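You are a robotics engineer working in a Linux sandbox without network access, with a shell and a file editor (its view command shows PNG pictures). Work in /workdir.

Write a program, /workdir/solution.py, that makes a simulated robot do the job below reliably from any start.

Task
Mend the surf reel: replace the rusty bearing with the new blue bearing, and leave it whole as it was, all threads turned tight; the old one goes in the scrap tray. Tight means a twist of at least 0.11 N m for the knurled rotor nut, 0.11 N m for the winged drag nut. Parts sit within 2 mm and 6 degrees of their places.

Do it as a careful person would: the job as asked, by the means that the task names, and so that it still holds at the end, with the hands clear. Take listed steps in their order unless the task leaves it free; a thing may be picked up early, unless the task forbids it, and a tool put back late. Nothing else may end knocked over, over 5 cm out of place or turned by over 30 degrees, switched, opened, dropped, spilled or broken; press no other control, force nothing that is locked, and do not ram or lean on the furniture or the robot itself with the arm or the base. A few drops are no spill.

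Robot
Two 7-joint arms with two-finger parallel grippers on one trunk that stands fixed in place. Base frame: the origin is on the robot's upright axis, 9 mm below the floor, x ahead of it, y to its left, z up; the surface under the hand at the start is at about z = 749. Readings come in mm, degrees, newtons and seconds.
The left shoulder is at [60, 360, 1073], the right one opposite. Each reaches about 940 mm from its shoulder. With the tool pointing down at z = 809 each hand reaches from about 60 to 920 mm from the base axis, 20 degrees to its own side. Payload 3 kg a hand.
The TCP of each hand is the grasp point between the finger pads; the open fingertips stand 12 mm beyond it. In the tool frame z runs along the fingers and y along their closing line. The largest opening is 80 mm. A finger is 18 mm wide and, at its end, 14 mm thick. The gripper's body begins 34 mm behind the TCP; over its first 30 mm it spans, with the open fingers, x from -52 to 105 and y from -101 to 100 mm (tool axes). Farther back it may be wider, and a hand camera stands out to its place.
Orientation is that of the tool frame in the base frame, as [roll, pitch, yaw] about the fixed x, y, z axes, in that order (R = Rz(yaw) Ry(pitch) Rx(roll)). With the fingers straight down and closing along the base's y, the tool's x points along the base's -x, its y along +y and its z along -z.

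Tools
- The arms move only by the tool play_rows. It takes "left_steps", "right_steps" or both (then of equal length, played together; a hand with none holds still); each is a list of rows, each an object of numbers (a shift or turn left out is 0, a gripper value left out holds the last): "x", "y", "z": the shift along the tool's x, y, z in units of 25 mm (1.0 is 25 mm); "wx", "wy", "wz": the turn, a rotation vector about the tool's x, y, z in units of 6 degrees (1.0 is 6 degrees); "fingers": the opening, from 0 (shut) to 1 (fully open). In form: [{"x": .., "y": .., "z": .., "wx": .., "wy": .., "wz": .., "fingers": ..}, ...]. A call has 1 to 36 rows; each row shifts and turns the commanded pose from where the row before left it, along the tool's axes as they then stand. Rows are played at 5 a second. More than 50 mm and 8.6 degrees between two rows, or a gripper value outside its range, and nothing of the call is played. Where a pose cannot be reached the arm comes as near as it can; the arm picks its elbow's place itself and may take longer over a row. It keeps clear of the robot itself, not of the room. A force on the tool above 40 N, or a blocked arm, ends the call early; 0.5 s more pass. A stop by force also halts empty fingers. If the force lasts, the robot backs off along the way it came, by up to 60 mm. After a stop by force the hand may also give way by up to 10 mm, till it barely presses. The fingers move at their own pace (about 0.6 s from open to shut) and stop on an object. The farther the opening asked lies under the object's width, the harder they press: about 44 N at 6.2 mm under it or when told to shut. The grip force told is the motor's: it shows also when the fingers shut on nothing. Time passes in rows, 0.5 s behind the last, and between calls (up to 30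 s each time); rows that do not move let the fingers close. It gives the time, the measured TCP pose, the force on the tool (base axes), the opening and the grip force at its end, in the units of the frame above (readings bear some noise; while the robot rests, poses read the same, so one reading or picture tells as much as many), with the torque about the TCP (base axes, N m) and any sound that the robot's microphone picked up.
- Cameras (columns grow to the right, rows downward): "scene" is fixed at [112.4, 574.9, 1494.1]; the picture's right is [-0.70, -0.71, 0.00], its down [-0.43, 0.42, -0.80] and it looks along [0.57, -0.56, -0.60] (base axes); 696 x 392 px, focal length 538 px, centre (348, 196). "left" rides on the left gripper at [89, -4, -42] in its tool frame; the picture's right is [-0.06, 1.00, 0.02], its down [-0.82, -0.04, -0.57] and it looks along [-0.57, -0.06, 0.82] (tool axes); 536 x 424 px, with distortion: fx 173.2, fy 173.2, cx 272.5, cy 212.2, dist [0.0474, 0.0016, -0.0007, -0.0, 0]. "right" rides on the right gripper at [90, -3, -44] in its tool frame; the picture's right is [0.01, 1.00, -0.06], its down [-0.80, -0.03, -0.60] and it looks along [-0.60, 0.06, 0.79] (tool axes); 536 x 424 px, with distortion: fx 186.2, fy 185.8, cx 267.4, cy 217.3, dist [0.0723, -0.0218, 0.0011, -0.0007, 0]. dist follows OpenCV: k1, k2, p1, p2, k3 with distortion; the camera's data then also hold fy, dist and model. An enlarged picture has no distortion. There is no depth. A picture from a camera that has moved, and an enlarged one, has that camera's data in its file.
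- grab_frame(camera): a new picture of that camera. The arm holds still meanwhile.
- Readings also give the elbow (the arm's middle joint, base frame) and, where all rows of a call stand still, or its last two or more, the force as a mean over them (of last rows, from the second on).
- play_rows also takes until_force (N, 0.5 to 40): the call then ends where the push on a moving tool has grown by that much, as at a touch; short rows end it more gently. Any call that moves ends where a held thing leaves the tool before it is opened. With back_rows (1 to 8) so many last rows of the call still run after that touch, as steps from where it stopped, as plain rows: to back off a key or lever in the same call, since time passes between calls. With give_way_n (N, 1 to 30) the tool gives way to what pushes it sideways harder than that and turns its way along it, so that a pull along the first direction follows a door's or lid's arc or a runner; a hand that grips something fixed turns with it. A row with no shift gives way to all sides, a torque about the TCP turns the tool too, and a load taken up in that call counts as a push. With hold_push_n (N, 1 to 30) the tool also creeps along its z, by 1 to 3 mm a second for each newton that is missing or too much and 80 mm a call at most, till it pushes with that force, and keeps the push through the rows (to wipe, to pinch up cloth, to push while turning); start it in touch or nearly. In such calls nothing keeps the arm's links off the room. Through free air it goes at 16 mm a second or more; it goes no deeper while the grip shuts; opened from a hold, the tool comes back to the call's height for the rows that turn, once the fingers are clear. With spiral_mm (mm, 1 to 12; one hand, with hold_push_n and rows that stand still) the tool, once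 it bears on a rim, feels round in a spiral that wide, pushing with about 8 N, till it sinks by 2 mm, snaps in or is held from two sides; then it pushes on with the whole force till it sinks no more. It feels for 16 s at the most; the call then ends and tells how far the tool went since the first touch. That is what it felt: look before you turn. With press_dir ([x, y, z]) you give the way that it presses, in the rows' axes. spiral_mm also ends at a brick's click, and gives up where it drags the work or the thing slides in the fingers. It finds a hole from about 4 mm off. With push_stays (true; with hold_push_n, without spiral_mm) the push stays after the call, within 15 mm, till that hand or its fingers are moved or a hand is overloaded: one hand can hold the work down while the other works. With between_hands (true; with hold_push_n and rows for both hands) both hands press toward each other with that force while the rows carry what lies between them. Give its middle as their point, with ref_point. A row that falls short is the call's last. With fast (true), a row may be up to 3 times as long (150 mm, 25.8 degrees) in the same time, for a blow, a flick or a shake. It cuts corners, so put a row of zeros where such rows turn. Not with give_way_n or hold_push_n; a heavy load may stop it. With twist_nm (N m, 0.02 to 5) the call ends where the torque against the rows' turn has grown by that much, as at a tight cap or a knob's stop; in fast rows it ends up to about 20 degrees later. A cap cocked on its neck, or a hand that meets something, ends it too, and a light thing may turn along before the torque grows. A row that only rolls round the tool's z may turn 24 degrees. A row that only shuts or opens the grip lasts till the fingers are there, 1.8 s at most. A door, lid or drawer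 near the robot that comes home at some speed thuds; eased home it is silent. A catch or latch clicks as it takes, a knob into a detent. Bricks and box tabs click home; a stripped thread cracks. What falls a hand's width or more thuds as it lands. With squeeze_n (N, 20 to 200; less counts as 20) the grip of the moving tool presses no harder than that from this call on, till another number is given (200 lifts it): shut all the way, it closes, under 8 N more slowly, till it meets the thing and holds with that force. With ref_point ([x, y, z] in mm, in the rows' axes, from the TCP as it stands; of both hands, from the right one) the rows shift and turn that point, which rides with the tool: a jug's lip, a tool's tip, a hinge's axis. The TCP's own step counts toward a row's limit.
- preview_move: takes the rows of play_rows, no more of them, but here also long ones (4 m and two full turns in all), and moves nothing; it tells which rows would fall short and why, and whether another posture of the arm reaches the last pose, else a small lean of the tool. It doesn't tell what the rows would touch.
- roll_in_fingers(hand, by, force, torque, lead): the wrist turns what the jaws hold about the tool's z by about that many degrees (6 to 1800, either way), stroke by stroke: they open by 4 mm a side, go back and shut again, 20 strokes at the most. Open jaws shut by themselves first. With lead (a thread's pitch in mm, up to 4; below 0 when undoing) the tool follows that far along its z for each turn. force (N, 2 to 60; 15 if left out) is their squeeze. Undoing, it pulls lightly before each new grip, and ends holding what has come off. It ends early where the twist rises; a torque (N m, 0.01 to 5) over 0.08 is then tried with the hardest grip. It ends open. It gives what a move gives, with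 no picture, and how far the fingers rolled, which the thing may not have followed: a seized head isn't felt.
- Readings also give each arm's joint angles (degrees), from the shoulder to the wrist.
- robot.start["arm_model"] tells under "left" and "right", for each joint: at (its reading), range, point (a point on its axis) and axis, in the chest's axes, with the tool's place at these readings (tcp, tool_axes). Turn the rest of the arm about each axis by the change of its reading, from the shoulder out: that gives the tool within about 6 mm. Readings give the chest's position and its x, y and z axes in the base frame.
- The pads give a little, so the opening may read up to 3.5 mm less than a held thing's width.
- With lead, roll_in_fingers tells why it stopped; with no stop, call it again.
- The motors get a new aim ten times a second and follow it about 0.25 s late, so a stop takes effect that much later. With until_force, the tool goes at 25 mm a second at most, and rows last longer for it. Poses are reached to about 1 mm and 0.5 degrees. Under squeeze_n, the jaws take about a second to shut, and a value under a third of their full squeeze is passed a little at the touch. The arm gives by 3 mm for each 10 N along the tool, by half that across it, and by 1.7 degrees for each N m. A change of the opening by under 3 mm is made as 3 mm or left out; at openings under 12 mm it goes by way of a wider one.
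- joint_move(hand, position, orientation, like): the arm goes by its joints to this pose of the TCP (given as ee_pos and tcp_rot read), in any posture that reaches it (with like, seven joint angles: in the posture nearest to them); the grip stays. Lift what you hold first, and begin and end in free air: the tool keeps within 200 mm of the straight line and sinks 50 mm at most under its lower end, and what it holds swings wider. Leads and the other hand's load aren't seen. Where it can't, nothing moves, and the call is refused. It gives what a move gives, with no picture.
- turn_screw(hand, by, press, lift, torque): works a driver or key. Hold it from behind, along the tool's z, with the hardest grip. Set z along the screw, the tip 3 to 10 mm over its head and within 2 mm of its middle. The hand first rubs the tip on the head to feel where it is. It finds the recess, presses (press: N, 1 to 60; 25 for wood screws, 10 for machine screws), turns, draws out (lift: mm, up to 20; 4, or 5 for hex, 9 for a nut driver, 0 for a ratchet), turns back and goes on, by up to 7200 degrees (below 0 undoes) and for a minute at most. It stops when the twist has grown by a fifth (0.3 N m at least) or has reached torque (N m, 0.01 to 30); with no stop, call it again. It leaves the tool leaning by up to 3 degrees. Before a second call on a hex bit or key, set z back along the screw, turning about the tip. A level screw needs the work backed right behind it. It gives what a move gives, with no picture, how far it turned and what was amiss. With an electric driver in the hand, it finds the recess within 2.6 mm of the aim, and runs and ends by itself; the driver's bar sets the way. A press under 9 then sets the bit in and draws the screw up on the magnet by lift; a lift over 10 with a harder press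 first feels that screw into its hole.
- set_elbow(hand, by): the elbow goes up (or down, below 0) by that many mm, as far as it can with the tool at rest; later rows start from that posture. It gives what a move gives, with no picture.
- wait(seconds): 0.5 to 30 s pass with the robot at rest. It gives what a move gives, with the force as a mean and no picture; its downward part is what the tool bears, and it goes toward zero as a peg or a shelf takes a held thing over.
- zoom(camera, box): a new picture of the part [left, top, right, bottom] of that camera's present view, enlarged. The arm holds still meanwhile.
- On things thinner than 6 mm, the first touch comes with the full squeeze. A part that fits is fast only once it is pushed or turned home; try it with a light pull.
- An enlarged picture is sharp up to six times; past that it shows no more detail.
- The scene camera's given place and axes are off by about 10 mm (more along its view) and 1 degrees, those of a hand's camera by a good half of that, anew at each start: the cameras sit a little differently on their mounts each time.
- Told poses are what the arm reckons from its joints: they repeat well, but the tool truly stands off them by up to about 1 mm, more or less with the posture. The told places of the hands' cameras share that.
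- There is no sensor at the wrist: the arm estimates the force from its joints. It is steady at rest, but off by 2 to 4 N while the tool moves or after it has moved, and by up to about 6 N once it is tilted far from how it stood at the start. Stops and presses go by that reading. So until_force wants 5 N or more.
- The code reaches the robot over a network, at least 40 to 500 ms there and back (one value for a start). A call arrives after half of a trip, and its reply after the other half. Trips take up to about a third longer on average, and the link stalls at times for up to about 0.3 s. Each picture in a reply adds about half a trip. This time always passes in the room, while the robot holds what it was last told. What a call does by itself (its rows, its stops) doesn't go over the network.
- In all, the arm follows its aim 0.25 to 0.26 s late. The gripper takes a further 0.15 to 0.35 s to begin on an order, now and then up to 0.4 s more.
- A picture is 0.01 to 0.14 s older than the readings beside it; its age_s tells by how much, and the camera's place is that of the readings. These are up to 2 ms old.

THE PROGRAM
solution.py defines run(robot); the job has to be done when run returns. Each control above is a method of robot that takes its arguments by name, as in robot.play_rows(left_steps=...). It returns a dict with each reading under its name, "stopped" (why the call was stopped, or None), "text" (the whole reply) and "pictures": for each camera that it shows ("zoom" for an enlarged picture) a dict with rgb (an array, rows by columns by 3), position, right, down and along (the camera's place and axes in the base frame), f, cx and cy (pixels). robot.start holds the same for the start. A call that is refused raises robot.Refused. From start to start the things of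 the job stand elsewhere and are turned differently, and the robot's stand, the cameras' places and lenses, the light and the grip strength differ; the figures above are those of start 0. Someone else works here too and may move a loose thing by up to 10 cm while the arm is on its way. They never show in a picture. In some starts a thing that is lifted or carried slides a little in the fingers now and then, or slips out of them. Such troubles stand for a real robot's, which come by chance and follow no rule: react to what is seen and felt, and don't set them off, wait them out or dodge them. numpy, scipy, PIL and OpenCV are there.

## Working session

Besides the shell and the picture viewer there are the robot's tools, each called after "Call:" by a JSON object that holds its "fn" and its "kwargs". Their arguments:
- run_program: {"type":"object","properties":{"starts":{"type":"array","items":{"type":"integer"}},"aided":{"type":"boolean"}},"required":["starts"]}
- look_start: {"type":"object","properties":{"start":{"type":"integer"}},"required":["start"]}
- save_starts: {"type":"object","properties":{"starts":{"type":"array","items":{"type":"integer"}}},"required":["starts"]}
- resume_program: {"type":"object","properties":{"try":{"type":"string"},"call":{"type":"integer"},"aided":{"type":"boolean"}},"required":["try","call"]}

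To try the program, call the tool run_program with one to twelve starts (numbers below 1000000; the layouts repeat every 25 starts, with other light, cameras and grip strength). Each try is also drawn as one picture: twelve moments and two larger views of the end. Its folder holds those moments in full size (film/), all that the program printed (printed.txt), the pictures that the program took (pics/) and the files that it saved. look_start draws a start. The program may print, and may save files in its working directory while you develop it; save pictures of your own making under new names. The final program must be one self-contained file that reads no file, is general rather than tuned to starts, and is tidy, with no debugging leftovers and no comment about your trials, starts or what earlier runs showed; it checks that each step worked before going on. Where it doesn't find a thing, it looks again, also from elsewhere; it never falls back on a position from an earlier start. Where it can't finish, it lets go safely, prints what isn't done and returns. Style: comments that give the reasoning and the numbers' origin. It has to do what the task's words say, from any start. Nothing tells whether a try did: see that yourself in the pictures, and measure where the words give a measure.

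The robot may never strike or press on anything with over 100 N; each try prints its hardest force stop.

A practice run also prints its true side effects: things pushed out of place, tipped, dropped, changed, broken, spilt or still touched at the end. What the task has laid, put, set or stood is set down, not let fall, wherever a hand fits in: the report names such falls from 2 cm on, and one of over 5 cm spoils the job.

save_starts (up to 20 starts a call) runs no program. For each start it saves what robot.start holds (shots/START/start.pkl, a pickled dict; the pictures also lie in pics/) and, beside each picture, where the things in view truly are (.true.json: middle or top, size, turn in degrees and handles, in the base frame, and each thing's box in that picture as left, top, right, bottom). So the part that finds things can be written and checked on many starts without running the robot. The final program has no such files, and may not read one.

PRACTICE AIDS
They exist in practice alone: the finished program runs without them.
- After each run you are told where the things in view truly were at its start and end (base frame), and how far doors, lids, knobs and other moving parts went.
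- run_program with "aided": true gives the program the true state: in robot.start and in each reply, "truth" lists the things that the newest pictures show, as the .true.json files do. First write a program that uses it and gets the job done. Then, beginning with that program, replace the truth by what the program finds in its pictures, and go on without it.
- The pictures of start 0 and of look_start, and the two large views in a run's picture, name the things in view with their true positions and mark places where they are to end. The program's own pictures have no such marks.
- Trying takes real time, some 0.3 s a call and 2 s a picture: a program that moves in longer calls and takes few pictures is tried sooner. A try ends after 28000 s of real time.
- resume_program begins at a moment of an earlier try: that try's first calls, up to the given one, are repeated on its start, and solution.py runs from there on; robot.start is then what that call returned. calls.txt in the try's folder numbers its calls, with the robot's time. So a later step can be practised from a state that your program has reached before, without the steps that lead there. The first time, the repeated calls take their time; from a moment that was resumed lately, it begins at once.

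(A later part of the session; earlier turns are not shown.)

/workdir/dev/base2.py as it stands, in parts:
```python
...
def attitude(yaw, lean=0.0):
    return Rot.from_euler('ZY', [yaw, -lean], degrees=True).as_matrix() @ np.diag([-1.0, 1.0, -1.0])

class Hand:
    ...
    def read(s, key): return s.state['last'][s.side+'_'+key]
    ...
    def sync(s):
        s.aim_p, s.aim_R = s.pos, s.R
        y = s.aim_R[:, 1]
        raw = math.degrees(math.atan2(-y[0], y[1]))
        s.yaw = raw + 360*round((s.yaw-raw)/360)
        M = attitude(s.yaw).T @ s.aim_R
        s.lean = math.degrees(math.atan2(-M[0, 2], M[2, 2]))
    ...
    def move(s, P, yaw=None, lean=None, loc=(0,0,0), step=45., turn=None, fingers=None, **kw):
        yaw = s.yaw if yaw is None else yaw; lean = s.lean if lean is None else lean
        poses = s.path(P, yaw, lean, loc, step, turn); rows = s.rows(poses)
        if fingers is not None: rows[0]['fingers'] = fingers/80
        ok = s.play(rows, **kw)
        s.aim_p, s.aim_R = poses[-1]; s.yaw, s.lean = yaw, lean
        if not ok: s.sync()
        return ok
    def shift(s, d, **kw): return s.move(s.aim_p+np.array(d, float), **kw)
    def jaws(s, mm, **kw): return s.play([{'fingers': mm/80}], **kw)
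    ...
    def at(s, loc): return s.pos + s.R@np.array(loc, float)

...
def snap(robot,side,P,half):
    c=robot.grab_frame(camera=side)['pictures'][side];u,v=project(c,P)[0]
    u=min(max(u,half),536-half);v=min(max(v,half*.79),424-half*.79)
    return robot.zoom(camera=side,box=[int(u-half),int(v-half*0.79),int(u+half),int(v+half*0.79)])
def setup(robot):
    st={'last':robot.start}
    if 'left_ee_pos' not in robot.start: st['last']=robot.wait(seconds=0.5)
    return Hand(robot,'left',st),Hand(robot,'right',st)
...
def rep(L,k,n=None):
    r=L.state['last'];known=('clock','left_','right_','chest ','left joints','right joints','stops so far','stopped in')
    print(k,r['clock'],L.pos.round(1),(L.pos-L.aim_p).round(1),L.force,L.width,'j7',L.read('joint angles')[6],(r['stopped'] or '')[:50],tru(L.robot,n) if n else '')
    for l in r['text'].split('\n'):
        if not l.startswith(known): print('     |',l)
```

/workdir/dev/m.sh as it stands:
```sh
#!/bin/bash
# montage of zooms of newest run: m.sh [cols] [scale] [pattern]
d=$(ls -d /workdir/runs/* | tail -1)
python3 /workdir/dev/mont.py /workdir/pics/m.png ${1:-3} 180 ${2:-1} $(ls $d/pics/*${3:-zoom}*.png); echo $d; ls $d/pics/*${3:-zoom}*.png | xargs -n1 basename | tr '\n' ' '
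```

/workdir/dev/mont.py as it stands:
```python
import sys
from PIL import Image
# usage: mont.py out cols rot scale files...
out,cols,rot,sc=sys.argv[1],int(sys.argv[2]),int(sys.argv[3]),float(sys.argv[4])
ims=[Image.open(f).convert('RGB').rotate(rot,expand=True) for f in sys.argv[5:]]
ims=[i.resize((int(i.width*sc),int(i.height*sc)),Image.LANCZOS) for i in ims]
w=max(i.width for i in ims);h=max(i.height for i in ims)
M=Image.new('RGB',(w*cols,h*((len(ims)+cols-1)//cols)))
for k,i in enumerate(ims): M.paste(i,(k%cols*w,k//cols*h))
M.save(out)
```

Call:
{"fn": "resume_program", "kwargs": {"try": "031_start0", "call": 336, "aided": true}}

```text
start 0: the program ran to its end; ended at 530 s after 34 calls; force stops 0; side effects: surf bearing is still touched; picture: runs/032_start0/film.png
truly, at the start (base frame, mm): blue bearing middle [453.0, 65.0, 754.0], turned -21.0 degrees; surf reel rotor middle [607.0, 84.0, 861.0], turned -89.0 degrees; surf reel spool middle [599.0, 84.0, 881.0], turned -89.0 degrees; winged drag nut middle [599.0, 84.0, 915.0], turned -89.0 degrees; scrap tray top [666.0, -88.0, 753.0], turned -97.0 degrees
truly, at the end (base frame, mm): blue bearing middle [599.0, 84.0, 874.0], turned -20.0 degrees; bearing retainer middle [599.0, -15.0, 754.0], turned -89.0 degrees; surf reel rotor middle [648.0, 203.0, 777.0], turned -90.0 degrees; clicker gear middle [470.0, -19.0, 752.0], turned -89.0 degrees; red spool shim middle [529.0, -14.0, 751.0], turned -90.0 degrees; surf reel spool middle [490.0, 200.0, 773.0], turned -89.0 degrees; knurled rotor nut middle [529.0, 35.0, 755.0], turned -89.0 degrees; winged drag nut middle [560.0, 200.0, 758.0], turned 0.0 degrees; rusty bearing middle [662.0, -89.0, 758.0], turned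 -84.0 degrees; scrap tray top [667.0, -89.0, 753.0], turned -97.0 degrees; scrap tray middle [667.0, -89.0, 760.0], turned -97.0 degrees; pawl spring middle [619.0, 333.0, 753.0], turned -167.0 degrees; surf reel leaflet middle [905.0, 20.0, 881.0], turned -78.0 degrees; fly reel spool middle [717.0, 354.0, 769.0], turned -131.0 degrees; gear cover middle [655.0, -363.0, 768.0], turned -112.0 degrees; gear bridge middle [445.0, -410.0, 786.0], turned -110.0 degrees
65.0], 'yaw': -78.0, 'tilt': 0, 'foot_top_z': [749.0, 1014.0]}, {'name': 'gear bridge', 'centre': [445.0, -410.0, 786.0], 'size': [103.0, 103.0, 74.0], 'yaw': -110.0, 'tilt': 0, 'foot_top_z': [749.0, 823.0]}, {'name': 'pinion gear', 'centre': [479.0, -505.0, 756.0], 'size': [16.0, 16.0, 15.0], 'yaw': -137.0, 'tilt': 0, 'foot_top_z': [749.0, 764.0]}, {'name': 'pawl spring', 'centre': [619.0, 333.0, 753.0], 'size': [11.0, 48.0, 8.0], 'yaw': -167.0, 'tilt': 0, 'foot_top_z': [749.0, 757.0]}], 'pictures': {}}
mv 499.5 [452.9  64.5 949.6] [-0.1 -0.5  0.6] [ 0.1 -0.5  0.4] 32.3 j7 36.3  
[74.8, 0.8, -37.9, 137.6, 1.1, 41.6, 36.3]
dn 500.9 [452.7  64.7 789.6] [-0.3 -0.3  0.6] [-0.9 -1.   2. ] 32.3 j7 14.7  
settle 501.7 [453.   64.9 788.3] [ 0.  -0.1 -0.7] [-0.9  0.6  0. ] 32.3 j7 15.3  
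[179.8, 0.2, 180.0]
settle 502.4 [452.7  64.7 789.4] [-0.3 -0.3  0.4] [0.1 1.1 0.7] 32.3 j7 14.7  
[-179.8, -0.1, -180.0]
settle 503.2 [453.4  65.8 789.3] [0.4 0.8 0.3] [-0.1  0.7 -0.3] 32.3 j7 14.6  
[-179.8, -0.1, -180.0]
low 504.4 [453.   66.  763.8] [ 0.   1.  -0.2] [-1.5  0.7  1.9] 32.3 j7 12.1  
shut 505.8 [453.2  66.1 763.7] [ 0.2  1.1 -0.3] [-1.9  0.5  1.4] 21.1 j7 12.6  
rot 508.9 [453.8  66.1 764.4] [0.8 1.1 0.4] [-0.8 -0.2  0.8] 34.1 j7 -60.2  
shut 510.5 [453.4  65.8 764.3] [0.4 0.8 0.3] [-1.4  0.   1. ] 21.1 j7 -60.1  
grip 514.4 [453.2  65.1 764. ] [0.2 0.1 0. ] [0.5 0.8 0.8] 21.0 j7 12.9  ([453.0, 65.0, 754.0], 0, [749.0, 760.0], -21.0)
over 518.6 [600.7  84.3 936.1] [1.5 0.1 0.1] [0.3 1.6 1.5] 21.0 j7 13.3  
settle 519.4 [599.2  83.8 936.2] [ 0.  -0.4  0.2] [-0.8  0.6  2.5] 21.0 j7 13.8  
settle 520.3 [598.4  84.3 935.1] [-0.8  0.1 -0.9] [-1.1  0.7  2.3] 21.0 j7 13.3  
shaft 524.1 [598.9  84.2 890.2] [-0.3  0.  -0.8] [-1.6 -1.1  1.3] 21.0 j7 10.8  ([599.0, 84.0, 880.0], 1, [875.0, 886.0], -20.0)
138 524.9 [598.7  83.9 886.5] [-0.5 -0.3 -0.5] [-0.8  0.   2.2] 21.0 j7 10.7  
137 525.7 [598.7  84.1 885.3] [-0.5 -0.1 -0.7] [-0.3  0.6  2.6] 21.0 j7 10.6  
136 526.5 [598.6  83.9 884.2] [-0.6 -0.3 -0.8] [-0.4  1.1  2.7] 21.0 j7 10.6  
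135 527.2 [598.6  83.9 884.2] [-0.6 -0.3  0.2] [-0.5  1.4  4.8] 21.0 j7 10.6  
134 528.0 [598.7  84.  883.8] [-0.5 -0.2  0.8] [-1.3  1.8  6.3] 21.0 j7 10.5  
133 528.8 [598.7  84.  883.8] [-0.5 -0.2  1.8] [-1.9  1.6  7.2] 21.0 j7 10.5  
132.3 529.5 [598.8  84.1 883.7] [-0.4 -0.1  2.4] [-2.2  2.1  8.3] 21.0 j7 10.5  
end 529.5 [598.8  84.1 883.7] [-0.4 -0.1  2.4] [-2.2  2.1  8.3] 21.0 j7 10.5  ([599.0, 84.0, 874.0], 1, [868.0, 880.0], -20.0)
```

```bash
cd /workdir && head -16 $(ls -d runs/* | tail -1)/printed.txt | cut -c1-900; dev/m.sh 2
```

```text
-180.06905988684784 -20.2002127506262 [47.8, 43.5, -12.1, 89.8, -8.3, 32.0, -133.5]
{'stopped': None, 'text': 'left hand would fall short: row 14, 15, 16, 17, 18, 19, 20, 21, 22, 23 (row 14: joint 2, 7 at its end (1 is at the shoulder); short by 4.0 mm and 3.0 degrees; another posture of the arm reaches the last pose)', 'left hand would fall short': 'row 14, 15, 16, 17, 18, 19, 20, 21, 22, 23 (row 14: joint 2, 7 at its end (1 is at the shoulder); short by 4.0 mm and 3.0 degrees; another posture of the arm reaches the last pose)', 'truth': [{'name': 'blue bearing', 'centre': [453.0, 65.0, 754.0], 'size': [22.0, 22.0, 11.0], 'yaw': -21.0, 'tilt': 0, 'foot_top_z': [749.0, 760.0]}, {'name': 'bearing retainer', 'centre': [599.0, -15.0, 754.0], 'size': [33.0, 33.0, 10.0], 'yaw': -89.0, 'tilt': 0, 'foot_top_z': [749.0, 759.0]}, {'name': 'surf reel rotor', 'centre': [648.0, 203.0, 777.0], 'size': [80.0, 64.0, 56.0], 'yaw': -90.0, 'tilt': 0, 'foot_top_z': [749.0, 805.0]}, {'name
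{'stopped': None, 'text': 'every row is in reach', 'every row is in reach': '', 'truth': [{'name': 'blue bearing', 'centre': [453.0, 65.0, 754.0], 'size': [22.0, 22.0, 11.0], 'yaw': -21.0, 'tilt': 0, 'foot_top_z': [749.0, 760.0]}, {'name': 'bearing retainer', 'centre': [599.0, -15.0, 754.0], 'size': [33.0, 33.0, 10.0], 'yaw': -89.0, 'tilt': 0, 'foot_top_z': [749.0, 759.0]}, {'name': 'surf reel rotor', 'centre': [648.0, 203.0, 777.0], 'size': [80.0, 64.0, 56.0], 'yaw': -90.0, 'tilt': 0, 'foot_top_z': [749.0, 805.0]}, {'name': 'clicker gear', 'centre': [470.0, -19.0, 752.0], 'size': [16.0, 16.0, 6.0], 'yaw': -89.0, 'tilt': 0, 'foot_top_z': [749.0, 755.0]}, {'name': 'red spool shim', 'centre': [529.0, -14.0, 751.0], 'size': [22.0, 22.0, 5.0], 'yaw': -90.0, 'tilt': 0, 'foot_top_z': [749.0, 754.0]}, {'name': 'surf reel spool', 'centre': [490.0, 200.0, 773.0], 'size': [57.0, 57.0, 49.0], 'yaw'
mv 499.5 [452.9  64.5 949.6] [-0.1 -0.5  0.6] [ 0.1 -0.5  0.4] 32.3 j7 36.3  
[74.8, 0.8, -37.9, 137.6, 1.1, 41.6, 36.3]
dn 500.9 [452.7  64.7 789.6] [-0.3 -0.3  0.6] [-0.9 -1.   2. ] 32.3 j7 14.7  
settle 501.7 [453.   64.9 788.3] [ 0.  -0.1 -0.7] [-0.9  0.6  0. ] 32.3 j7 15.3  
[179.8, 0.2, 180.0]
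settle 502.4 [452.7  64.7 789.4] [-0.3 -0.3  0.4] [0.1 1.1 0.7] 32.3 j7 14.7  
[-179.8, -0.1, -180.0]
settle 503.2 [453.4  65.8 789.3] [0.4 0.8 0.3] [-0.1  0.7 -0.3] 32.3 j7 14.6  
[-179.8, -0.1, -180.0]
low 504.4 [453.   66.  763.8] [ 0.   1.  -0.2] [-1.5  0.7  1.9] 32.3 j7 12.1  
shut 505.8 [453.2  66.1 763.7] [ 0.2  1.1 -0.3] [-1.9  0.5  1.4] 21.1 j7 12.6  
rot 508.9 [453.8  66.1 764.4] [0.8 1.1 0.4] [-0.8 -0.2  0.8] 34.1 j7 -60.2  
shut 510.5 [453.4  65.8 764.3] [0.4 0.8 0.3] [-1.4  0.   1. ] 21.1 j7 -60.1  
/workdir/runs/032_start0
422_zoom.png 
```

View /workdir/pics/m.png

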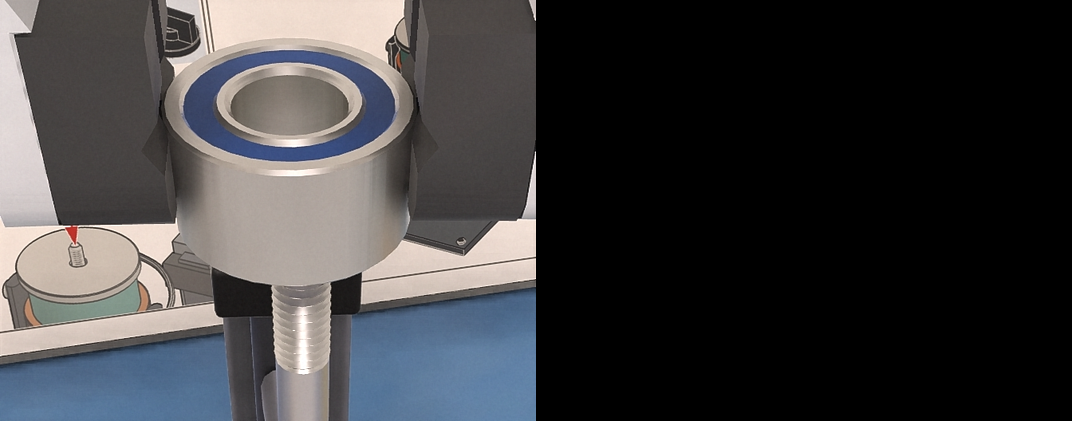

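```bash
cd /workdir && cat > dev/e1.py <<'E'
def run(robot):
    L,Rr=setup(robot)
    A=[599.2,84.2];T=749;B=[453,65]
    L.aim_p=np.array(A+[T+132.3]);L.aim_R=attitude(0);L.yaw=0;L.lean=0
    for y,z in ((-30,131.5),(0,131),(-30,130.5)):
        L.move(A+[T+z],y,turn=8);rep(L,z,'blue')
    L.move(A+[T+132.6]);L.jaws(34);L.move(A+[T+200]);rep(L,'up','blue')
    loc=(-2,0,4)
    L.move(A+[T+200],-180+30,-40,loc=loc);rep(L,'tilt');print(L.read('joint angles'))
    L.move(A+[T+125],loc=loc,step=15);rep(L,'low');L.jaws(0);rep(L,'grip','blue')
    y=-150
    for i,z in enumerate((120,114,108,103)):
        L.move(A+[T+z],y+20*(-1)**i,loc=loc,turn=6);rep(L,z,'blue');print(L.read('joint angles'))
    snap(robot,'left',A+[T+100],45)
    loc=(-7,0,10)
    L.jaws(34);L.move(A+[T+104],y,loc=loc);L.jaws(0);rep(L,'grip','blue')
    for i,z in enumerate((99,95,92,90,88)):
        L.move(A+[T+z],y+20*(-1)**i,loc=loc,turn=6);rep(L,z,'blue');print(L.at(loc)[2]-T)
    L.move(A+[T+95],y,loc=loc,fingers=34);L.move(A+[T+104],y,loc=loc);rep(L,'end','blue')
    snap(robot,'left',A+[T+100],45)
E
cat dev/base2.py dev/e1.py > solution.py; tail -2 runs/032_start0/calls.txt
```

```text
369 529.5 s play_rows
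370 529.6 s grab_frame
```

Call:
{"fn": "resume_program", "kwargs": {"try": "032_start0", "call": 370, "aided": true}}

```text
start 0: the program ran to its end; ended at 567 s after 43 calls; force stops 0; side effects: none; picture: runs/033_start0/film.png
truly, at the start (base frame, mm): blue bearing middle [453.0, 65.0, 754.0], turned -21.0 degrees; surf reel rotor middle [607.0, 84.0, 861.0], turned -89.0 degrees; surf reel spool middle [599.0, 84.0, 881.0], turned -89.0 degrees; winged drag nut middle [599.0, 84.0, 915.0], turned -89.0 degrees; scrap tray top [666.0, -88.0, 753.0], turned -97.0 degrees
truly, at the end (base frame, mm): blue bearing middle [599.0, 84.0, 845.0], turned -51.0 degrees; bearing retainer middle [599.0, -15.0, 754.0], turned -89.0 degrees; surf reel rotor middle [648.0, 203.0, 777.0], turned -90.0 degrees; clicker gear middle [470.0, -19.0, 752.0], turned -89.0 degrees; red spool shim middle [529.0, -14.0, 751.0], turned -90.0 degrees; surf reel spool middle [490.0, 200.0, 773.0], turned -89.0 degrees; knurled rotor nut middle [529.0, 35.0, 755.0], turned -89.0 degrees; winged drag nut middle [560.0, 200.0, 758.0], turned 0.0 degrees; rusty bearing middle [662.0, -89.0, 758.0], turned -84.0 degrees; scrap tray top [667.0, -89.0, 753.0], turned -97.0 degrees; scrap tray middle [667.0, -89.0, 760.0], turned -97.0 degrees; pawl spring middle [619.0, 333.0, 753.0], turned -167.0 degrees; surf reel leaflet middle [905.0, 20.0, 881.0], turned -78.0 degrees; fly reel spool middle [717.0, 354.0, 769.0], turned -131.0 degrees; red pawl middle [571.0, 435.0, 753.0], turned -19.0 degrees; red pawl middle [530.0, 432.0, 753.0], turned -20.0 degrees
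.8  84.3 882. ] [-0.4  0.1  1.5] [-0.5 -1.1  6.5] 21.0 j7 -17.2  ([599.0, 84.0, 872.0], 1, [867.0, 878.0], -50.0)
131 532.5 [598.8  84.4 881.3] [-0.4  0.2  1.3] [-1.   0.   5.9] 21.0 j7 9.4  ([599.0, 84.0, 872.0], 1, [866.0, 877.0], -20.0)
130.5 533.9 [598.8  84.5 880.7] [-0.4  0.3  1.2] [-1.6 -1.5  6.2] 21.0 j7 -17.3  ([599.0, 84.0, 871.0], 1, [865.0, 877.0], -50.0)
up 536.7 [598.4  84.5 948.9] [-0.8  0.3 -0.1] [-1.8 -1.1  2.3] 33.9 j7 -13.7  ([599.0, 84.0, 871.0], 1, [865.0, 877.0], -51.0)
tilt 540.6 [597.5  83.8 953. ] [-0.8  0.1 -0.3] [0.  0.9 3.3] 33.9 j7 -73.7  
[66.0, 16.9, -35.1, 124.4, -52.1, 33.0, -73.7]
low 542.2 [597.8  83.6 878.2] [-0.5 -0.1 -0.1] [1.2 0.6 0.9] 33.9 j7 -66.3  
grip 543.3 [597.7  83.3 877.9] [-0.6 -0.4 -0.4] [-0.5  0.2  0.3] 20.6 j7 -66.7  ([599.0, 84.0, 871.0], 1, [865.0, 877.0], -51.0)
120 544.8 [597.7  83.1 877.4] [-0.8 -0.3  4.1] [-2.8  1.8 12.7] 20.6 j7 -62.2  ([599.0, 84.0, 870.0], 1, [864.0, 876.0], -30.0)
[64.5, 30.5, -31.5, 116.3, -38.5, 41.4, -62.2]
114 546.9 [597.6  84.2 872.7] [-0.6  0.2  5.4] [-4.9  1.7 15. ] 20.6 j7 -62.4  ([599.0, 84.0, 866.0], 1, [860.0, 871.0], -70.0)
[68.7, 30.4, -45.1, 124.8, -75.0, 5.5, -62.4]
108 548.9 [597.8  83.1 866.6] [-0.7 -0.3  5.3] [-5.8  2.8 17.3] 20.6 j7 -61.4  ([599.0, 84.0, 860.0], 1, [854.0, 865.0], -30.0)
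[64.2, 31.8, -31.3, 116.2, -38.8, 40.1, -61.4]
103 551.0 [597.6  83.9 861. ] [-0.6 -0.1  4.7] [-6.5  2.1 17. ] 20.6 j7 -60.5  ([599.0, 84.0, 854.0], 1, [848.0, 860.0], -70.0)
[68.9, 32.7, -45.4, 124.0, -75.5, 4.5, -60.5]
grip 555.1 [598.4  83.7 864.1] [ 0.1  0.  -1.1] [ 0.1 -0.5  1.7] 20.6 j7 -64.9  ([599.0, 84.0, 854.0], 1, [848.0, 860.0], -70.0)
99 556.6 [598.7  83.7 863.3] [0.2 0.3 3.1] [-2.6  2.3 12. ] 20.6 j7 -61.2  ([599.0, 84.0, 853.0], 1, [848.0, 859.0], -50.0)
102.13877359882053
95 558.6 [598.3  84.  860. ] [ 0.1 -0.   3.8] [ 0.4  1.2 14.6] 20.6 j7 -60.5  ([599.0, 84.0, 850.0], 0, [844.0, 855.0], -90.0)
98.84402203129036
92 560.7 [598.5  83.9 856.3] [-0.   0.5  3.1] [ 2.5  0.1 11.8] 20.6 j7 -60.5  ([599.0, 84.0, 846.0], 1, [841.0, 852.0], -50.0)
95.14061400257333
90 562.8 [597.8  84.1 855. ] [-0.4  0.1  3.8] [ 0.   0.2 13.8] 20.6 j7 -59.3  ([599.0, 84.0, 845.0], 0, [839.0, 850.0], -90.0)
93.84412672970961
88 564.8 [598.6  83.6 854.7] [0.1 0.2 5.5] [ 0.1  5.2 20. ] 20.6 j7 -61.3  ([599.0, 84.0, 845.0], 1, [839.0, 850.0], -50.0)
93.53462972692193
end 566.9 [597.8  83.3 863.9] [-0.5 -0.4 -1.3] [0.1 0.8 1.5] 33.8 j7 -65.5  ([599.0, 84.0, 845.0], 0, [839.0, 850.0], -51.0)
```

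```bash
cd /workdir && head -8 $(ls -d runs/* | tail -1)/printed.txt | cut -c1-300; dev/m.sh 2
```

```text
131.5 531.0 [598.8  84.3 882. ] [-0.4  0.1  1.5] [-0.5 -1.1  6.5] 21.0 j7 -17.2  ([599.0, 84.0, 872.0], 1, [867.0, 878.0], -50.0)
131 532.5 [598.8  84.4 881.3] [-0.4  0.2  1.3] [-1.   0.   5.9] 21.0 j7 9.4  ([599.0, 84.0, 872.0], 1, [866.0, 877.0], -20.0)
130.5 533.9 [598.8  84.5 880.7] [-0.4  0.3  1.2] [-1.6 -1.5  6.2] 21.0 j7 -17.3  ([599.0, 84.0, 871.0], 1, [865.0, 877.0], -50.0)
up 536.7 [598.4  84.5 948.9] [-0.8  0.3 -0.1] [-1.8 -1.1  2.3] 33.9 j7 -13.7  ([599.0, 84.0, 871.0], 1, [865.0, 877.0], -51.0)
tilt 540.6 [597.5  83.8 953. ] [-0.8  0.1 -0.3] [0.  0.9 3.3] 33.9 j7 -73.7  
[66.0, 16.9, -35.1, 124.4, -52.1, 33.0, -73.7]
low 542.2 [597.8  83.6 878.2] [-0.5 -0.1 -0.1] [1.2 0.6 0.9] 33.9 j7 -66.3  
grip 543.3 [597.7  83.3 877.9] [-0.6 -0.4 -0.4] [-0.5  0.2  0.3] 20.6 j7 -66.7  ([599.0, 84.0, 871.0], 1, [865.0, 877.0], -51.0)
/workdir/runs/033_start0
459_zoom.png 478_zoom.png 
```

View /workdir/pics/m.png

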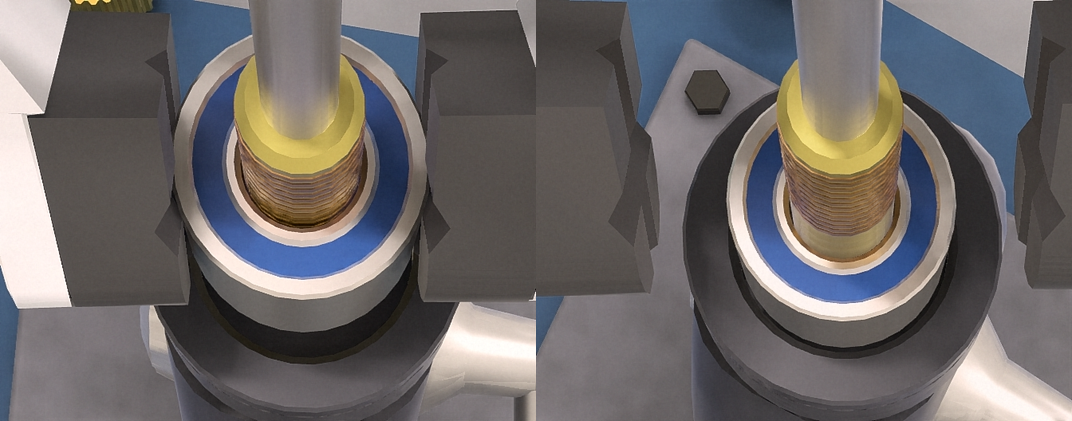

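```bash
cd /workdir && cat > dev/e1.py <<'E'
def run(robot):
    L,Rr=setup(robot);L.yaw=-150;L.sync()
    A=[599.2,84.2];T=749
    loc=(-9,0,12)
    L.move(A+[T+106],-132,-40,loc=loc);L.jaws(14);rep(L,'open')
    L.move(A+[T+95],loc=loc,step=1.5,until_force=6);rep(L,'touch');print(L.at(loc)[2]-T)
    L.move(A+[T+92],loc=loc,step=1.5);rep(L,'press','blue');print(L.at(loc)[2]-T)
    L.move(A+[T+110],loc=loc);L.jaws(44);L.move(A+[T+190],loc=loc);L.sync();rep(L,'up','blue')
    P=[599,-15];loc=(-6,0,12)
    L.move(P+[T+190],-110,-35,loc=loc);L.move(P+[T+20],loc=loc);L.move(P+[T+3],loc=loc,step=8);rep(L,'low');L.jaws(0,squeeze_n=30);rep(L,'grip','retainer')
    L.move(P+[T+185],loc=loc);L.move(A+[T+185],-132,loc=loc);L.move(A+[T+173],loc=loc);rep(L,'over','retainer');snap(robot,'left',A+[T+170],45)
    L.move(A+[T+128],loc=loc,step=5,until_force=6);rep(L,'shaft','retainer')
    L.move(A+[T+88],loc=loc,step=2,until_force=6);rep(L,'seat','retainer');print(L.at(loc)[2]-T)
    L.jaws(44);L.move(A+[T+190],loc=loc);L.sync();rep(L,'up','retainer')
    # rotor: arm at -y side of its axis
    r=robot.grab_frame(camera='left');print([t for t in r['truth'] if 'rotor' in t['name']])
    P=[640,203]
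    L.move(P+[T+200],0,0);snap(robot,'left',P+[T+40],60)
E
cat dev/base2.py dev/e1.py > solution.py; tail -1 runs/033_start0/calls.txt; cat runs/020_start0/printed.txt | cut -c1-200 | tail -32
```

```text
413 567.1 s zoom
down t=393.4 p=[530.5, 35.6, 769.4] rot=[-179.9, -0.2, -179.8] F=[0.1, 0.0, -0.1] T=[-0.01, 0.15, 0.21] w=19.0 g=25.1 j7=24.9 stop=stopped in row 7 (left hand): the force on the tool changed by as muc
arm grip t=400.9 p=[598.4, 119.1, 891.8] rot=[179.8, 0.3, -179.1] F=[0.7, 0.9, 2.2] T=[0.11, 0.1, 0.28] w=7.2 g=33.6 j7=18.1 stop=
       [('surf ree', [607.0, 84.0, 861.0], -90.0, 2, [832.0, 891.0]), ('knurled ', [529.0, 35.0, 755.0], -89.0, 0, [749.0, 762.0])]
     T surf reel rotor [607.0, 84.0, 861.0] [80.0, 64.0, 56.0] -90.0 2 [832.0, 891.0]
     T knurled rotor nut [529.0, 35.0, 755.0] [21.0, 21.0, 13.0] -89.0 0 [749.0, 762.0]
 t=403.1 p=[598.7, 119.1, 912.4] rot=[179.9, 0.2, -179.2] F=[-0.5, -2.0, -0.2] T=[0.13, 0.2, -0.12] w=7.2 g=33.5 j7=18.8 stop=
       [('surf ree', [607.0, 84.0, 882.0], -90.0, 2, [852.0, 911.0]), ('knurled ', [529.0, 35.0, 755.0], -89.0, 0, [749.0, 762.0])]
 t=405.4 p=[598.1, 118.8, 991.5] rot=[179.9, 0.2, -179.2] F=[-2.6, -0.3, -1.4] T=[-0.15, 0.04, -0.03] w=7.2 g=33.9 j7=21.5 stop=
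       [('surf ree', [607.0, 83.0, 961.0], -90.0, 2, [931.0, 990.0]), ('knurled ', [529.0, 35.0, 755.0], -89.0, 0, [749.0, 762.0])]
     T surf reel rotor [607.0, 83.0, 961.0] [80.0, 64.0, 56.0] -90.0 2 [931.0, 990.0]
     T knurled rotor nut [529.0, 35.0, 755.0] [21.0, 21.0, 13.0] -89.0 0 [749.0, 762.0]
     T surf reel rotor [607.0, 83.0, 961.0] [80.0, 64.0, 56.0] -90.0 2 [931.0, 990.0]
     T knurled rotor nut [529.0, 35.0, 755.0] [21.0, 21.0, 13.0] -89.0 0 [749.0, 762.0]
down t=411.9 p=[639.7, 239.5, 806.2] rot=[179.9, 0.2, -178.8] F=[0.5, -0.7, 0.3] T=[0.03, 0.37, 0.4] w=7.0 g=33.1 j7=0.8 stop=stopped in row 7 (left hand): the force on the tool changed by as much
     T blue bearing [453.0, 65.0, 754.0] [22.0, 22.0, 11.0] -21.0 0 [749.0, 760.0]
     T bearing retainer [599.0, 84.0, 845.0] [33.0, 33.0, 10.0] -89.0 0 [840.0, 850.0]
     T surf reel rotor [648.0, 203.0, 777.0] [80.0, 64.0, 56.0] -90.0 0 [749.0, 805.0]
     T clicker gear [470.0, -19.0, 752.0] [16.0, 16.0, 6.0] -89.0 0 [749.0, 755.0]
     T red spool shim [529.0, -14.0, 751.0] [22.0, 22.0, 5.0] -90.0 0 [749.0, 754.0]
     T surf reel spool [490.0, 200.0, 773.0] [57.0, 57.0, 49.0] -89.0 0 [749.0, 798.0]
     T knurled rotor nut [529.0, 35.0, 755.0] [21.0, 21.0, 13.0] -89.0 0 [749.0, 762.0]
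     T winged drag nut [560.0, 200.0, 758.0] [34.0, 34.0, 19.0] 0.0 0 [749.0, 768.0]
```

Call:
{"fn": "resume_program", "kwargs": {"try": "033_start0", "call": 413, "aided": true}}

```text
start 0: the program ran to its end; ended at 594 s after 31 calls; force stops 0; side effects: none; picture: runs/034_start0/film.png
truly, at the start (base frame, mm): blue bearing middle [453.0, 65.0, 754.0], turned -21.0 degrees; surf reel rotor middle [607.0, 84.0, 861.0], turned -89.0 degrees; surf reel spool middle [599.0, 84.0, 881.0], turned -89.0 degrees; winged drag nut middle [599.0, 84.0, 915.0], turned -89.0 degrees; scrap tray top [666.0, -88.0, 753.0], turned -97.0 degrees
truly, at the end (base frame, mm): blue bearing middle [599.0, 84.0, 842.0], turned -51.0 degrees; bearing retainer middle [599.0, -15.0, 754.0], turned -89.0 degrees; surf reel rotor middle [648.0, 203.0, 777.0], turned -90.0 degrees; clicker gear middle [470.0, -19.0, 752.0], turned -89.0 degrees; red spool shim middle [529.0, -14.0, 751.0], turned -90.0 degrees; surf reel spool middle [490.0, 200.0, 773.0], turned -89.0 degrees; knurled rotor nut middle [529.0, 35.0, 755.0], turned -89.0 degrees; winged drag nut middle [560.0, 200.0, 758.0], turned 0.0 degrees; rusty bearing middle [662.0, -89.0, 758.0], turned -84.0 degrees; scrap tray top [667.0, -89.0, 753.0], turned -97.0 degrees; pawl spring middle [619.0, 333.0, 753.0], turned -167.0 degrees; fly reel spool middle [717.0, 354.0, 769.0], turned -131.0 degrees; pawl spring middle [636.0, 432.0, 753.0], turned -160.0 degrees; red pawl middle [571.0, 435.0, 753.0], turned -19.0 degrees; scrap tray middle [667.0, -89.0, 760.0], turned -97.0 degrees; red pawl middle [530.0, 432.0, 753.0], turned -20.0 degrees
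open 569.3 [597.9  83.9 870.3] [-0.8  0.3  0.3] [0.7 1.8 1.7] 13.8 j7 -62.3  
touch 571.3 [598.6  84.3 865.4] [0. 0. 0.] [-0.5  2.1  0.4] 13.8 j7 -62.1 stopped in row 7 (left hand): the force on the too 
101.421097687415
press 573.2 [598.7  84.1 862.5] [0.  0.5 6.5] [-3.   4.9 17.5] 13.8 j7 -62.0  ([599.0, 84.0, 842.0], 0, [837.0, 848.0], -51.0)
98.52383052112634
up 576.2 [598.8  83.3 954.1] [0. 0. 0.] [ 0.7 -0.1  1.9] 43.7 j7 -67.9  ([599.0, 84.0, 842.0], 0, [837.0, 848.0], -51.0)
low 579.3 [598.4 -17.3 871. ] [0. 0. 0.] [-1.2  1.5  1.4] 43.7 j7 -57.5  
     | left hand out of reach, approached as far as the arm can: row 1 (row 1: the arm would meet the other arm; short by 8.0 mm and 0.0 degrees)
grip 581.5 [598.4 -17.2 870.9] [ 0.   0.1 -0.1] [-1.1  1.5  1.5] 0.0 j7 -57.5  ([599.0, -15.0, 754.0], 0, [749.0, 759.0], -89.0)
over 584.5 [598.8  82.9 935. ] [ 0.9  0.2 -0.3] [0.6 0.3 2.1] 0.0 j7 -71.3  ([599.0, -15.0, 754.0], 0, [749.0, 759.0], -89.0)
shaft 586.0 [598.5  82.9 929.9] [0. 0. 0.] [-0.1  0.7  2.1] 0.0 j7 -71.0 stopped in row 3 (left hand): the force on the too ([599.0, -15.0, 754.0], 0, [749.0, 759.0], -89.0)
seat 587.2 [598.4  83.1 929.9] [0. 0. 0.] [0.3 0.4 2.7] 0.0 j7 -70.5 stopped in row 3 (left hand): the force on the too ([599.0, -15.0, 754.0], 0, [749.0, 759.0], -89.0)
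167.63223169201672
up 589.5 [597.5  82.7 952.1] [0. 0. 0.] [ 1.  -0.3  0.3] 43.5 j7 -71.7  ([599.0, -15.0, 754.0], 0, [749.0, 759.0], -89.0)
[{'name': 'surf reel rotor', 'centre': [648.0, 203.0, 777.0], 'size': [80.0, 64.0, 56.0], 'yaw': -90.0, 'tilt': 0, 'foot_top_z': [749.0, 805.0]}, {'name': 'knurled rotor nut', 'centre': [529.0, 35.0, 755.0], 'size': [21.0, 21.0, 13.0], 'yaw': -89.0, 'tilt': 0, 'foot_top_z': [749.0, 762.0]}]
```

```bash
cd /workdir && head -6 $(ls -d runs/* | tail -1)/printed.txt | cut -c1-300; dev/m.sh 2
```

```text
open 569.3 [597.9  83.9 870.3] [-0.8  0.3  0.3] [0.7 1.8 1.7] 13.8 j7 -62.3  
touch 571.3 [598.6  84.3 865.4] [0. 0. 0.] [-0.5  2.1  0.4] 13.8 j7 -62.1 stopped in row 7 (left hand): the force on the too 
101.421097687415
press 573.2 [598.7  84.1 862.5] [0.  0.5 6.5] [-3.   4.9 17.5] 13.8 j7 -62.0  ([599.0, 84.0, 842.0], 0, [837.0, 848.0], -51.0)
98.52383052112634
up 576.2 [598.8  83.3 954.1] [0. 0. 0.] [ 0.7 -0.1  1.9] 43.7 j7 -67.9  ([599.0, 84.0, 842.0], 0, [837.0, 848.0], -51.0)
/workdir/runs/034_start0
480_zoom.png 500_zoom.png 512_zoom.png 
```

View /workdir/pics/m.png

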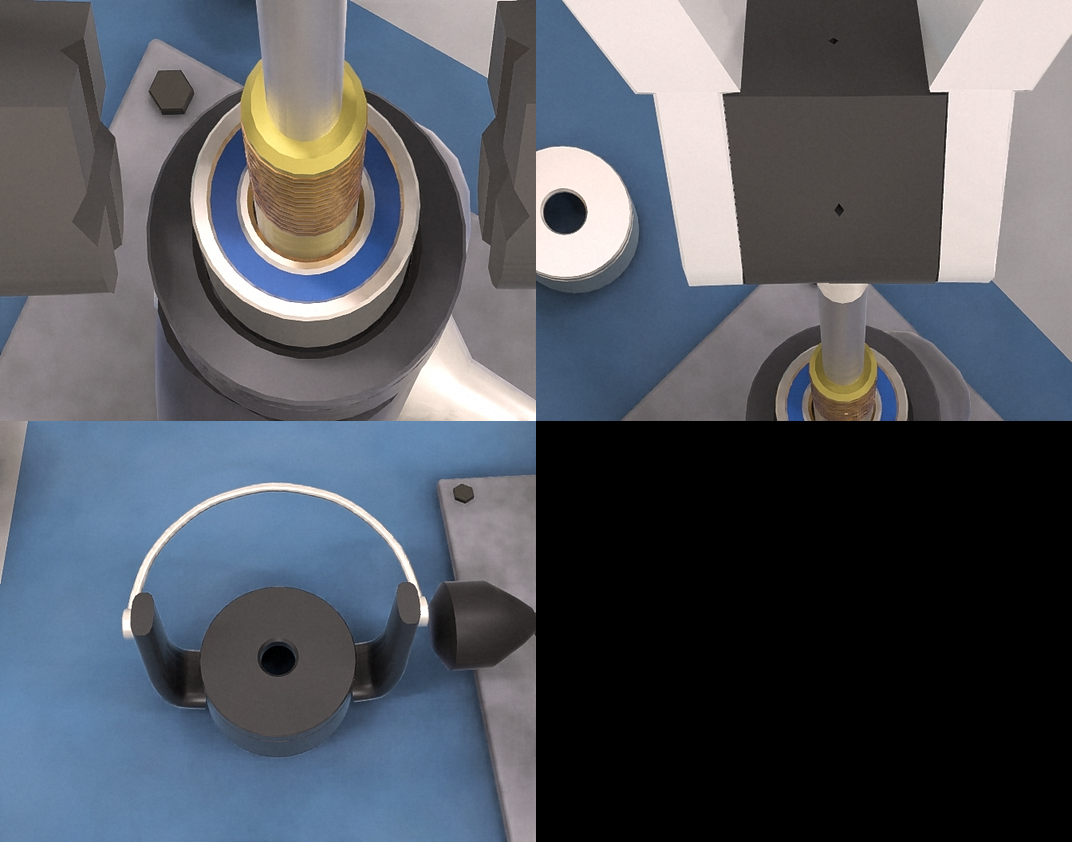

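```bash
cd /workdir && cat > dev/e1.py <<'E'
def run(robot):
    L,Rr=setup(robot);L.yaw=-150;L.sync()
    A=[599.2,84.2];T=749
    Rr.move([500,-420,1150],0,0);rep(Rr,'away')
    P=[599,-15];loc=(-6,0,12)
    L.move(P+[T+190],-110,-35,loc=loc);L.move(P+[T+20],loc=loc);L.move(P+[T+3],loc=loc,step=8);rep(L,'low');L.jaws(0,squeeze_n=30);rep(L,'grip','retainer')
    L.move(P+[T+185],loc=loc);L.move(A+[T+185],-132,loc=loc);L.move(A+[T+173],loc=loc);rep(L,'over','retainer');snap(robot,'left',A+[T+170],45)
    L.move(A+[T+128],loc=loc,step=5,until_force=6);rep(L,'shaft','retainer')
    L.move(A+[T+88],loc=loc,step=2,until_force=6);rep(L,'seat','retainer');print(L.at(loc)[2]-T)
    L.jaws(44);L.move(A+[T+190],loc=loc);rep(L,'up','retainer')
    P=[640.3,204.2];loc=(0,35.3,0)
    L.move(P+[T+200],0,0,loc=loc,fingers=22);L.move(P+[T+80],loc=loc);L.move(P+[T+58],loc=loc,step=8);L.jaws(0,squeeze_n=200);rep(L,'grip','reel rotor')
    L.move(P+[T+250],loc=loc);L.move(A+[T+250],loc=loc);L.move(A+[T+230],loc=loc);rep(L,'over','reel rotor');snap(robot,'left',A+[T+180],70)
    L.move(A+[T+175],loc=loc,step=4,until_force=6);rep(L,'shaft','reel rotor')
    L.move(A+[T+136],loc=loc,step=2,until_force=6);rep(L,'seat','reel rotor');snap(robot,'left',A+[T+110],70)
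E
cat dev/base2.py dev/e1.py > solution.py; sed -n 414,424p runs/034_start0/calls.txt
```

```text
414 568.3 s play_rows
415 569.3 s play_rows
416 571.3 s play_rows
417 573.2 s play_rows
418 573.3 s grab_frame
419 574.1 s play_rows
420 575.3 s play_rows
421 576.2 s play_rows
422 576.3 s grab_frame
423 577.6 s play_rows
424 578.6 s play_rows
```

Call:
{"fn": "resume_program", "kwargs": {"try": "034_start0", "call": 422, "aided": true}}

```text
start 0: the program ran to its end; ended at 621 s after 36 calls; force stops 0; side effects: surf rotor is still touched; picture: runs/035_start0/film.png
truly, at the start (base frame, mm): blue bearing middle [453.0, 65.0, 754.0], turned -21.0 degrees; surf reel rotor middle [607.0, 84.0, 861.0], turned -89.0 degrees; surf reel spool middle [599.0, 84.0, 881.0], turned -89.0 degrees; winged drag nut middle [599.0, 84.0, 915.0], turned -89.0 degrees; scrap tray top [666.0, -88.0, 753.0], turned -97.0 degrees
truly, at the end (base frame, mm): surf reel rotor middle [607.0, 84.0, 861.0], turned -90.0 degrees; clicker gear middle [470.0, -19.0, 752.0], turned -89.0 degrees; red spool shim middle [529.0, -14.0, 751.0], turned -90.0 degrees; surf reel spool middle [490.0, 200.0, 773.0], turned -89.0 degrees; knurled rotor nut middle [529.0, 35.0, 755.0], turned -89.0 degrees; winged drag nut middle [560.0, 200.0, 758.0], turned 0.0 degrees; rusty bearing middle [663.0, -89.0, 758.0], turned -84.0 degrees; scrap tray top [668.0, -89.0, 753.0], turned -97.0 degrees; scrap tray middle [668.0, -89.0, 760.0], turned -97.0 degrees; surf reel leaflet middle [905.0, 20.0, 881.0], turned -78.0 degrees; pawl spring middle [619.0, 333.0, 753.0], turned -167.0 degrees; fly reel spool middle [717.0, 354.0, 769.0], turned -131.0 degrees; gear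 bridge middle [445.0, -410.0, 786.0], turned -110.0 degrees; pinion gear middle [479.0, -505.0, 756.0], turned -137.0 degrees; brass drive gear middle [428.0, -517.0, 754.0], turned -64.0 degrees; gear cover middle [655.0, -363.0, 768.0], turned -112.0 degrees
away 579.8 [ 499.9 -420.6 1150.7] [-0.1 -0.6  0.7] [0.  0.1 0.3] 80.0 j7 -12.3  
low 584.6 [598.7 -16.3 764.9] [ 0.4  0.5 -0.4] [ 0.5 -1.3  2.7] 43.7 j7 -54.7  
grip 586.6 [598.7 -16.3 764.9] [ 0.4  0.5 -0.4] [ 0.4 -1.1  2.7] 32.3 j7 -54.7  ([599.0, -15.0, 754.0], 0, [749.0, 759.0], -88.0)
over 591.0 [597.7  82.3 935. ] [-0.2 -0.4 -0.3] [ 0.8 -0.5  0.7] 32.3 j7 -71.1  ([599.0, 83.0, 924.0], 0, [918.0, 929.0], -110.0)
shaft 593.7 [598.4  82.4 889.6] [ 0.5 -0.3 -0.7] [-1.5  0.3  2.1] 32.3 j7 -68.4  ([599.0, 83.0, 878.0], 0, [873.0, 884.0], -110.0)
seat 598.4 [598.1  82.9 856. ] [0. 0. 0.] [-0.1  0.9  1.6] 32.3 j7 -66.3 stopped in row 20 (left hand): the force on the to ([599.0, 84.0, 845.0], 0, [840.0, 850.0], -110.0)
93.73218683199559
up 600.8 [598.1  82.6 952.1] [ 0.2 -0.1 -0.2] [ 0.6 -0.4  1.9] 44.3 j7 -72.0  ([599.0, 84.0, 845.0], 0, [840.0, 850.0], -110.0)
grip 608.8 [640.9 169.  807.1] [0.6 0.1 0.1] [ 0.   0.4 -1.2] 7.0 j7 -1.8  ([647.0, 204.0, 777.0], 1, [748.0, 806.0], -90.0)
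over 612.4 [599.6  49.2 978.8] [ 0.4  0.3 -0.2] [-0.7  0.2  2.1] 7.0 j7 19.1  ([606.0, 85.0, 949.0], 1, [920.0, 977.0], -90.0)
shaft 616.2 [599.1  48.6 924. ] [-0.1 -0.3  0. ] [-0.9  0.3  1.2] 7.0 j7 17.0  ([606.0, 84.0, 894.0], 1, [866.0, 923.0], -90.0)
seat 620.9 [599.9  48.2 890.1] [0. 0. 0.] [-1.1 -0.1  2.6] 7.0 j7 14.9 stopped in row 20 (left hand): the force on the to ([607.0, 84.0, 861.0], 1, [832.0, 890.0], -90.0)
```

```bash
cd /workdir && head -3 $(ls -d runs/* | tail -1)/printed.txt | cut -c1-300; dev/m.sh 3
```

```text
away 579.8 [ 499.9 -420.6 1150.7] [-0.1 -0.6  0.7] [0.  0.1 0.3] 80.0 j7 -12.3  
low 584.6 [598.7 -16.3 764.9] [ 0.4  0.5 -0.4] [ 0.5 -1.3  2.7] 43.7 j7 -54.7  
grip 586.6 [598.7 -16.3 764.9] [ 0.4  0.5 -0.4] [ 0.4 -1.1  2.7] 32.3 j7 -54.7  ([599.0, -15.0, 754.0], 0, [749.0, 759.0], -88.0)
/workdir/runs/035_start0
503_zoom.png 522_zoom.png 528_zoom.png 
```

View /workdir/pics/m.png

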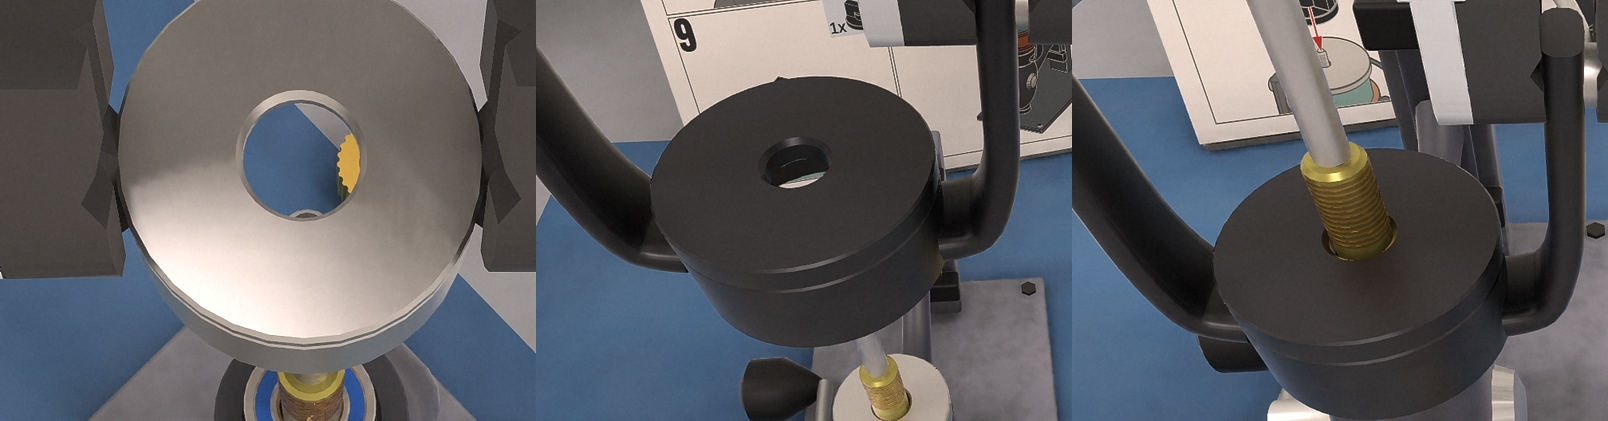

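```bash
cd /workdir && cat > dev/e1.py <<'E'
def run(robot):
    L,Rr=setup(robot);L.yaw=0;L.sync()
    A=[599.2,84.2];T=749
    L.jaws(22);L.shift([0,0,70]);rep(L,'up','reel rotor')
    P=[529.3,35.3]
    L.move(P+[T+200],45,0,fingers=32);L.move(P+[T+40]);L.move(P+[T+21],step=8);L.jaws(0,squeeze_n=25);rep(L,'grip','knurled')
    L.move(P+[T+200]);L.move(A+[T+200],75);L.move(A+[T+191]);rep(L,'over','knurled');snap(robot,'left',A+[T+170],45)
    L.move(A+[T+146],step=4,until_force=6);rep(L,'shaft','knurled')
    L.move(A+[T+131.8],step=1.5,until_force=6);rep(L,'seat','knurled');snap(robot,'left',A+[T+120],45)
    for k in range(4):
        L.move(A+[T+132]);L.move(A+[T+131.7],-195);rep(L,'turn','knurled')
        L.jaws(26);L.move(A+[T+132.5],75);L.jaws(0);rep(L,'back','knurled')
    snap(robot,'left',A+[T+120],45)
E
cat dev/base2.py dev/e1.py > solution.py; tail -1 runs/035_start0/calls.txt; cat runs/018_start0/printed.txt | cut -c1-200 | head -12
```

```text
458 621.1 s zoom
undo t=259.1 p=[598.0, 85.0, 878.7] rot=[-179.8, 24.9, 142.3] F=[-5.2, 0.3, 2.6] T=[0.14, 0.25, 0.26] w=18.7 g=44.0 j7=-37.1 stop=
       [('surf ree', [607.0, 84.0, 861.0], -89.0, 0, [833.0, 889.0]), ('knurled ', [599.0, 84.0, 862.0], 11.0, 0, [855.0, 868.0])]
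undo t=266.7 p=[597.8, 85.2, 879.2] rot=[-179.8, 24.9, 142.2] F=[-4.0, -0.3, 2.1] T=[0.3, 0.26, -0.02] w=19.0 g=44.2 j7=-35.9 stop=
       [('surf ree', [607.0, 84.0, 861.0], -89.0, 0, [833.0, 889.0]), ('knurled ', [599.0, 84.0, 862.0], 111.0, 0, [856.0, 869.0])]
undo t=274.3 p=[597.6, 85.0, 879.4] rot=[-179.9, 25.0, 142.1] F=[-2.6, -0.2, 1.7] T=[0.03, 0.25, -0.01] w=19.0 g=43.9 j7=-34.8 stop=
       [('surf ree', [607.0, 84.0, 861.0], -89.0, 0, [833.0, 889.0]), ('knurled ', [599.0, 84.0, 862.0], -149.0, 0, [856.0, 869.0])]
undo t=281.6 p=[597.7, 85.4, 878.7] rot=[-179.7, 25.0, 142.1] F=[-3.9, 1.3, 1.0] T=[0.1, 0.39, 0.04] w=19.0 g=43.7 j7=-34.4 stop=
       [('surf ree', [607.0, 84.0, 861.0], -89.0, 0, [833.0, 889.0]), ('knurled ', [599.0, 84.0, 863.0], -48.0, 0, [856.0, 869.0])]
undo t=288.8 p=[597.8, 85.2, 878.7] rot=[-179.9, 24.9, 142.2] F=[-4.0, 1.6, 1.4] T=[-0.05, 0.41, -0.21] w=18.6 g=44.3 j7=-33.3 stop=
       [('surf ree', [607.0, 84.0, 861.0], -89.0, 0, [833.0, 889.0]), ('knurled ', [599.0, 84.0, 863.0], 52.0, 0, [856.0, 869.0])]
undo t=296.1 p=[597.5, 85.4, 878.7] rot=[-179.9, 24.9, 142.2] F=[-4.1, 3.2, 0.5] T=[-0.04, 0.33, -0.01] w=19.0 g=43.9 j7=-32.3 stop=
       [('surf ree', [607.0, 84.0, 861.0], -89.0, 1, [832.0, 890.0]), ('knurled ', [599.0, 84.0, 863.0], 152.0, 0, [857.0, 870.0])]
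```

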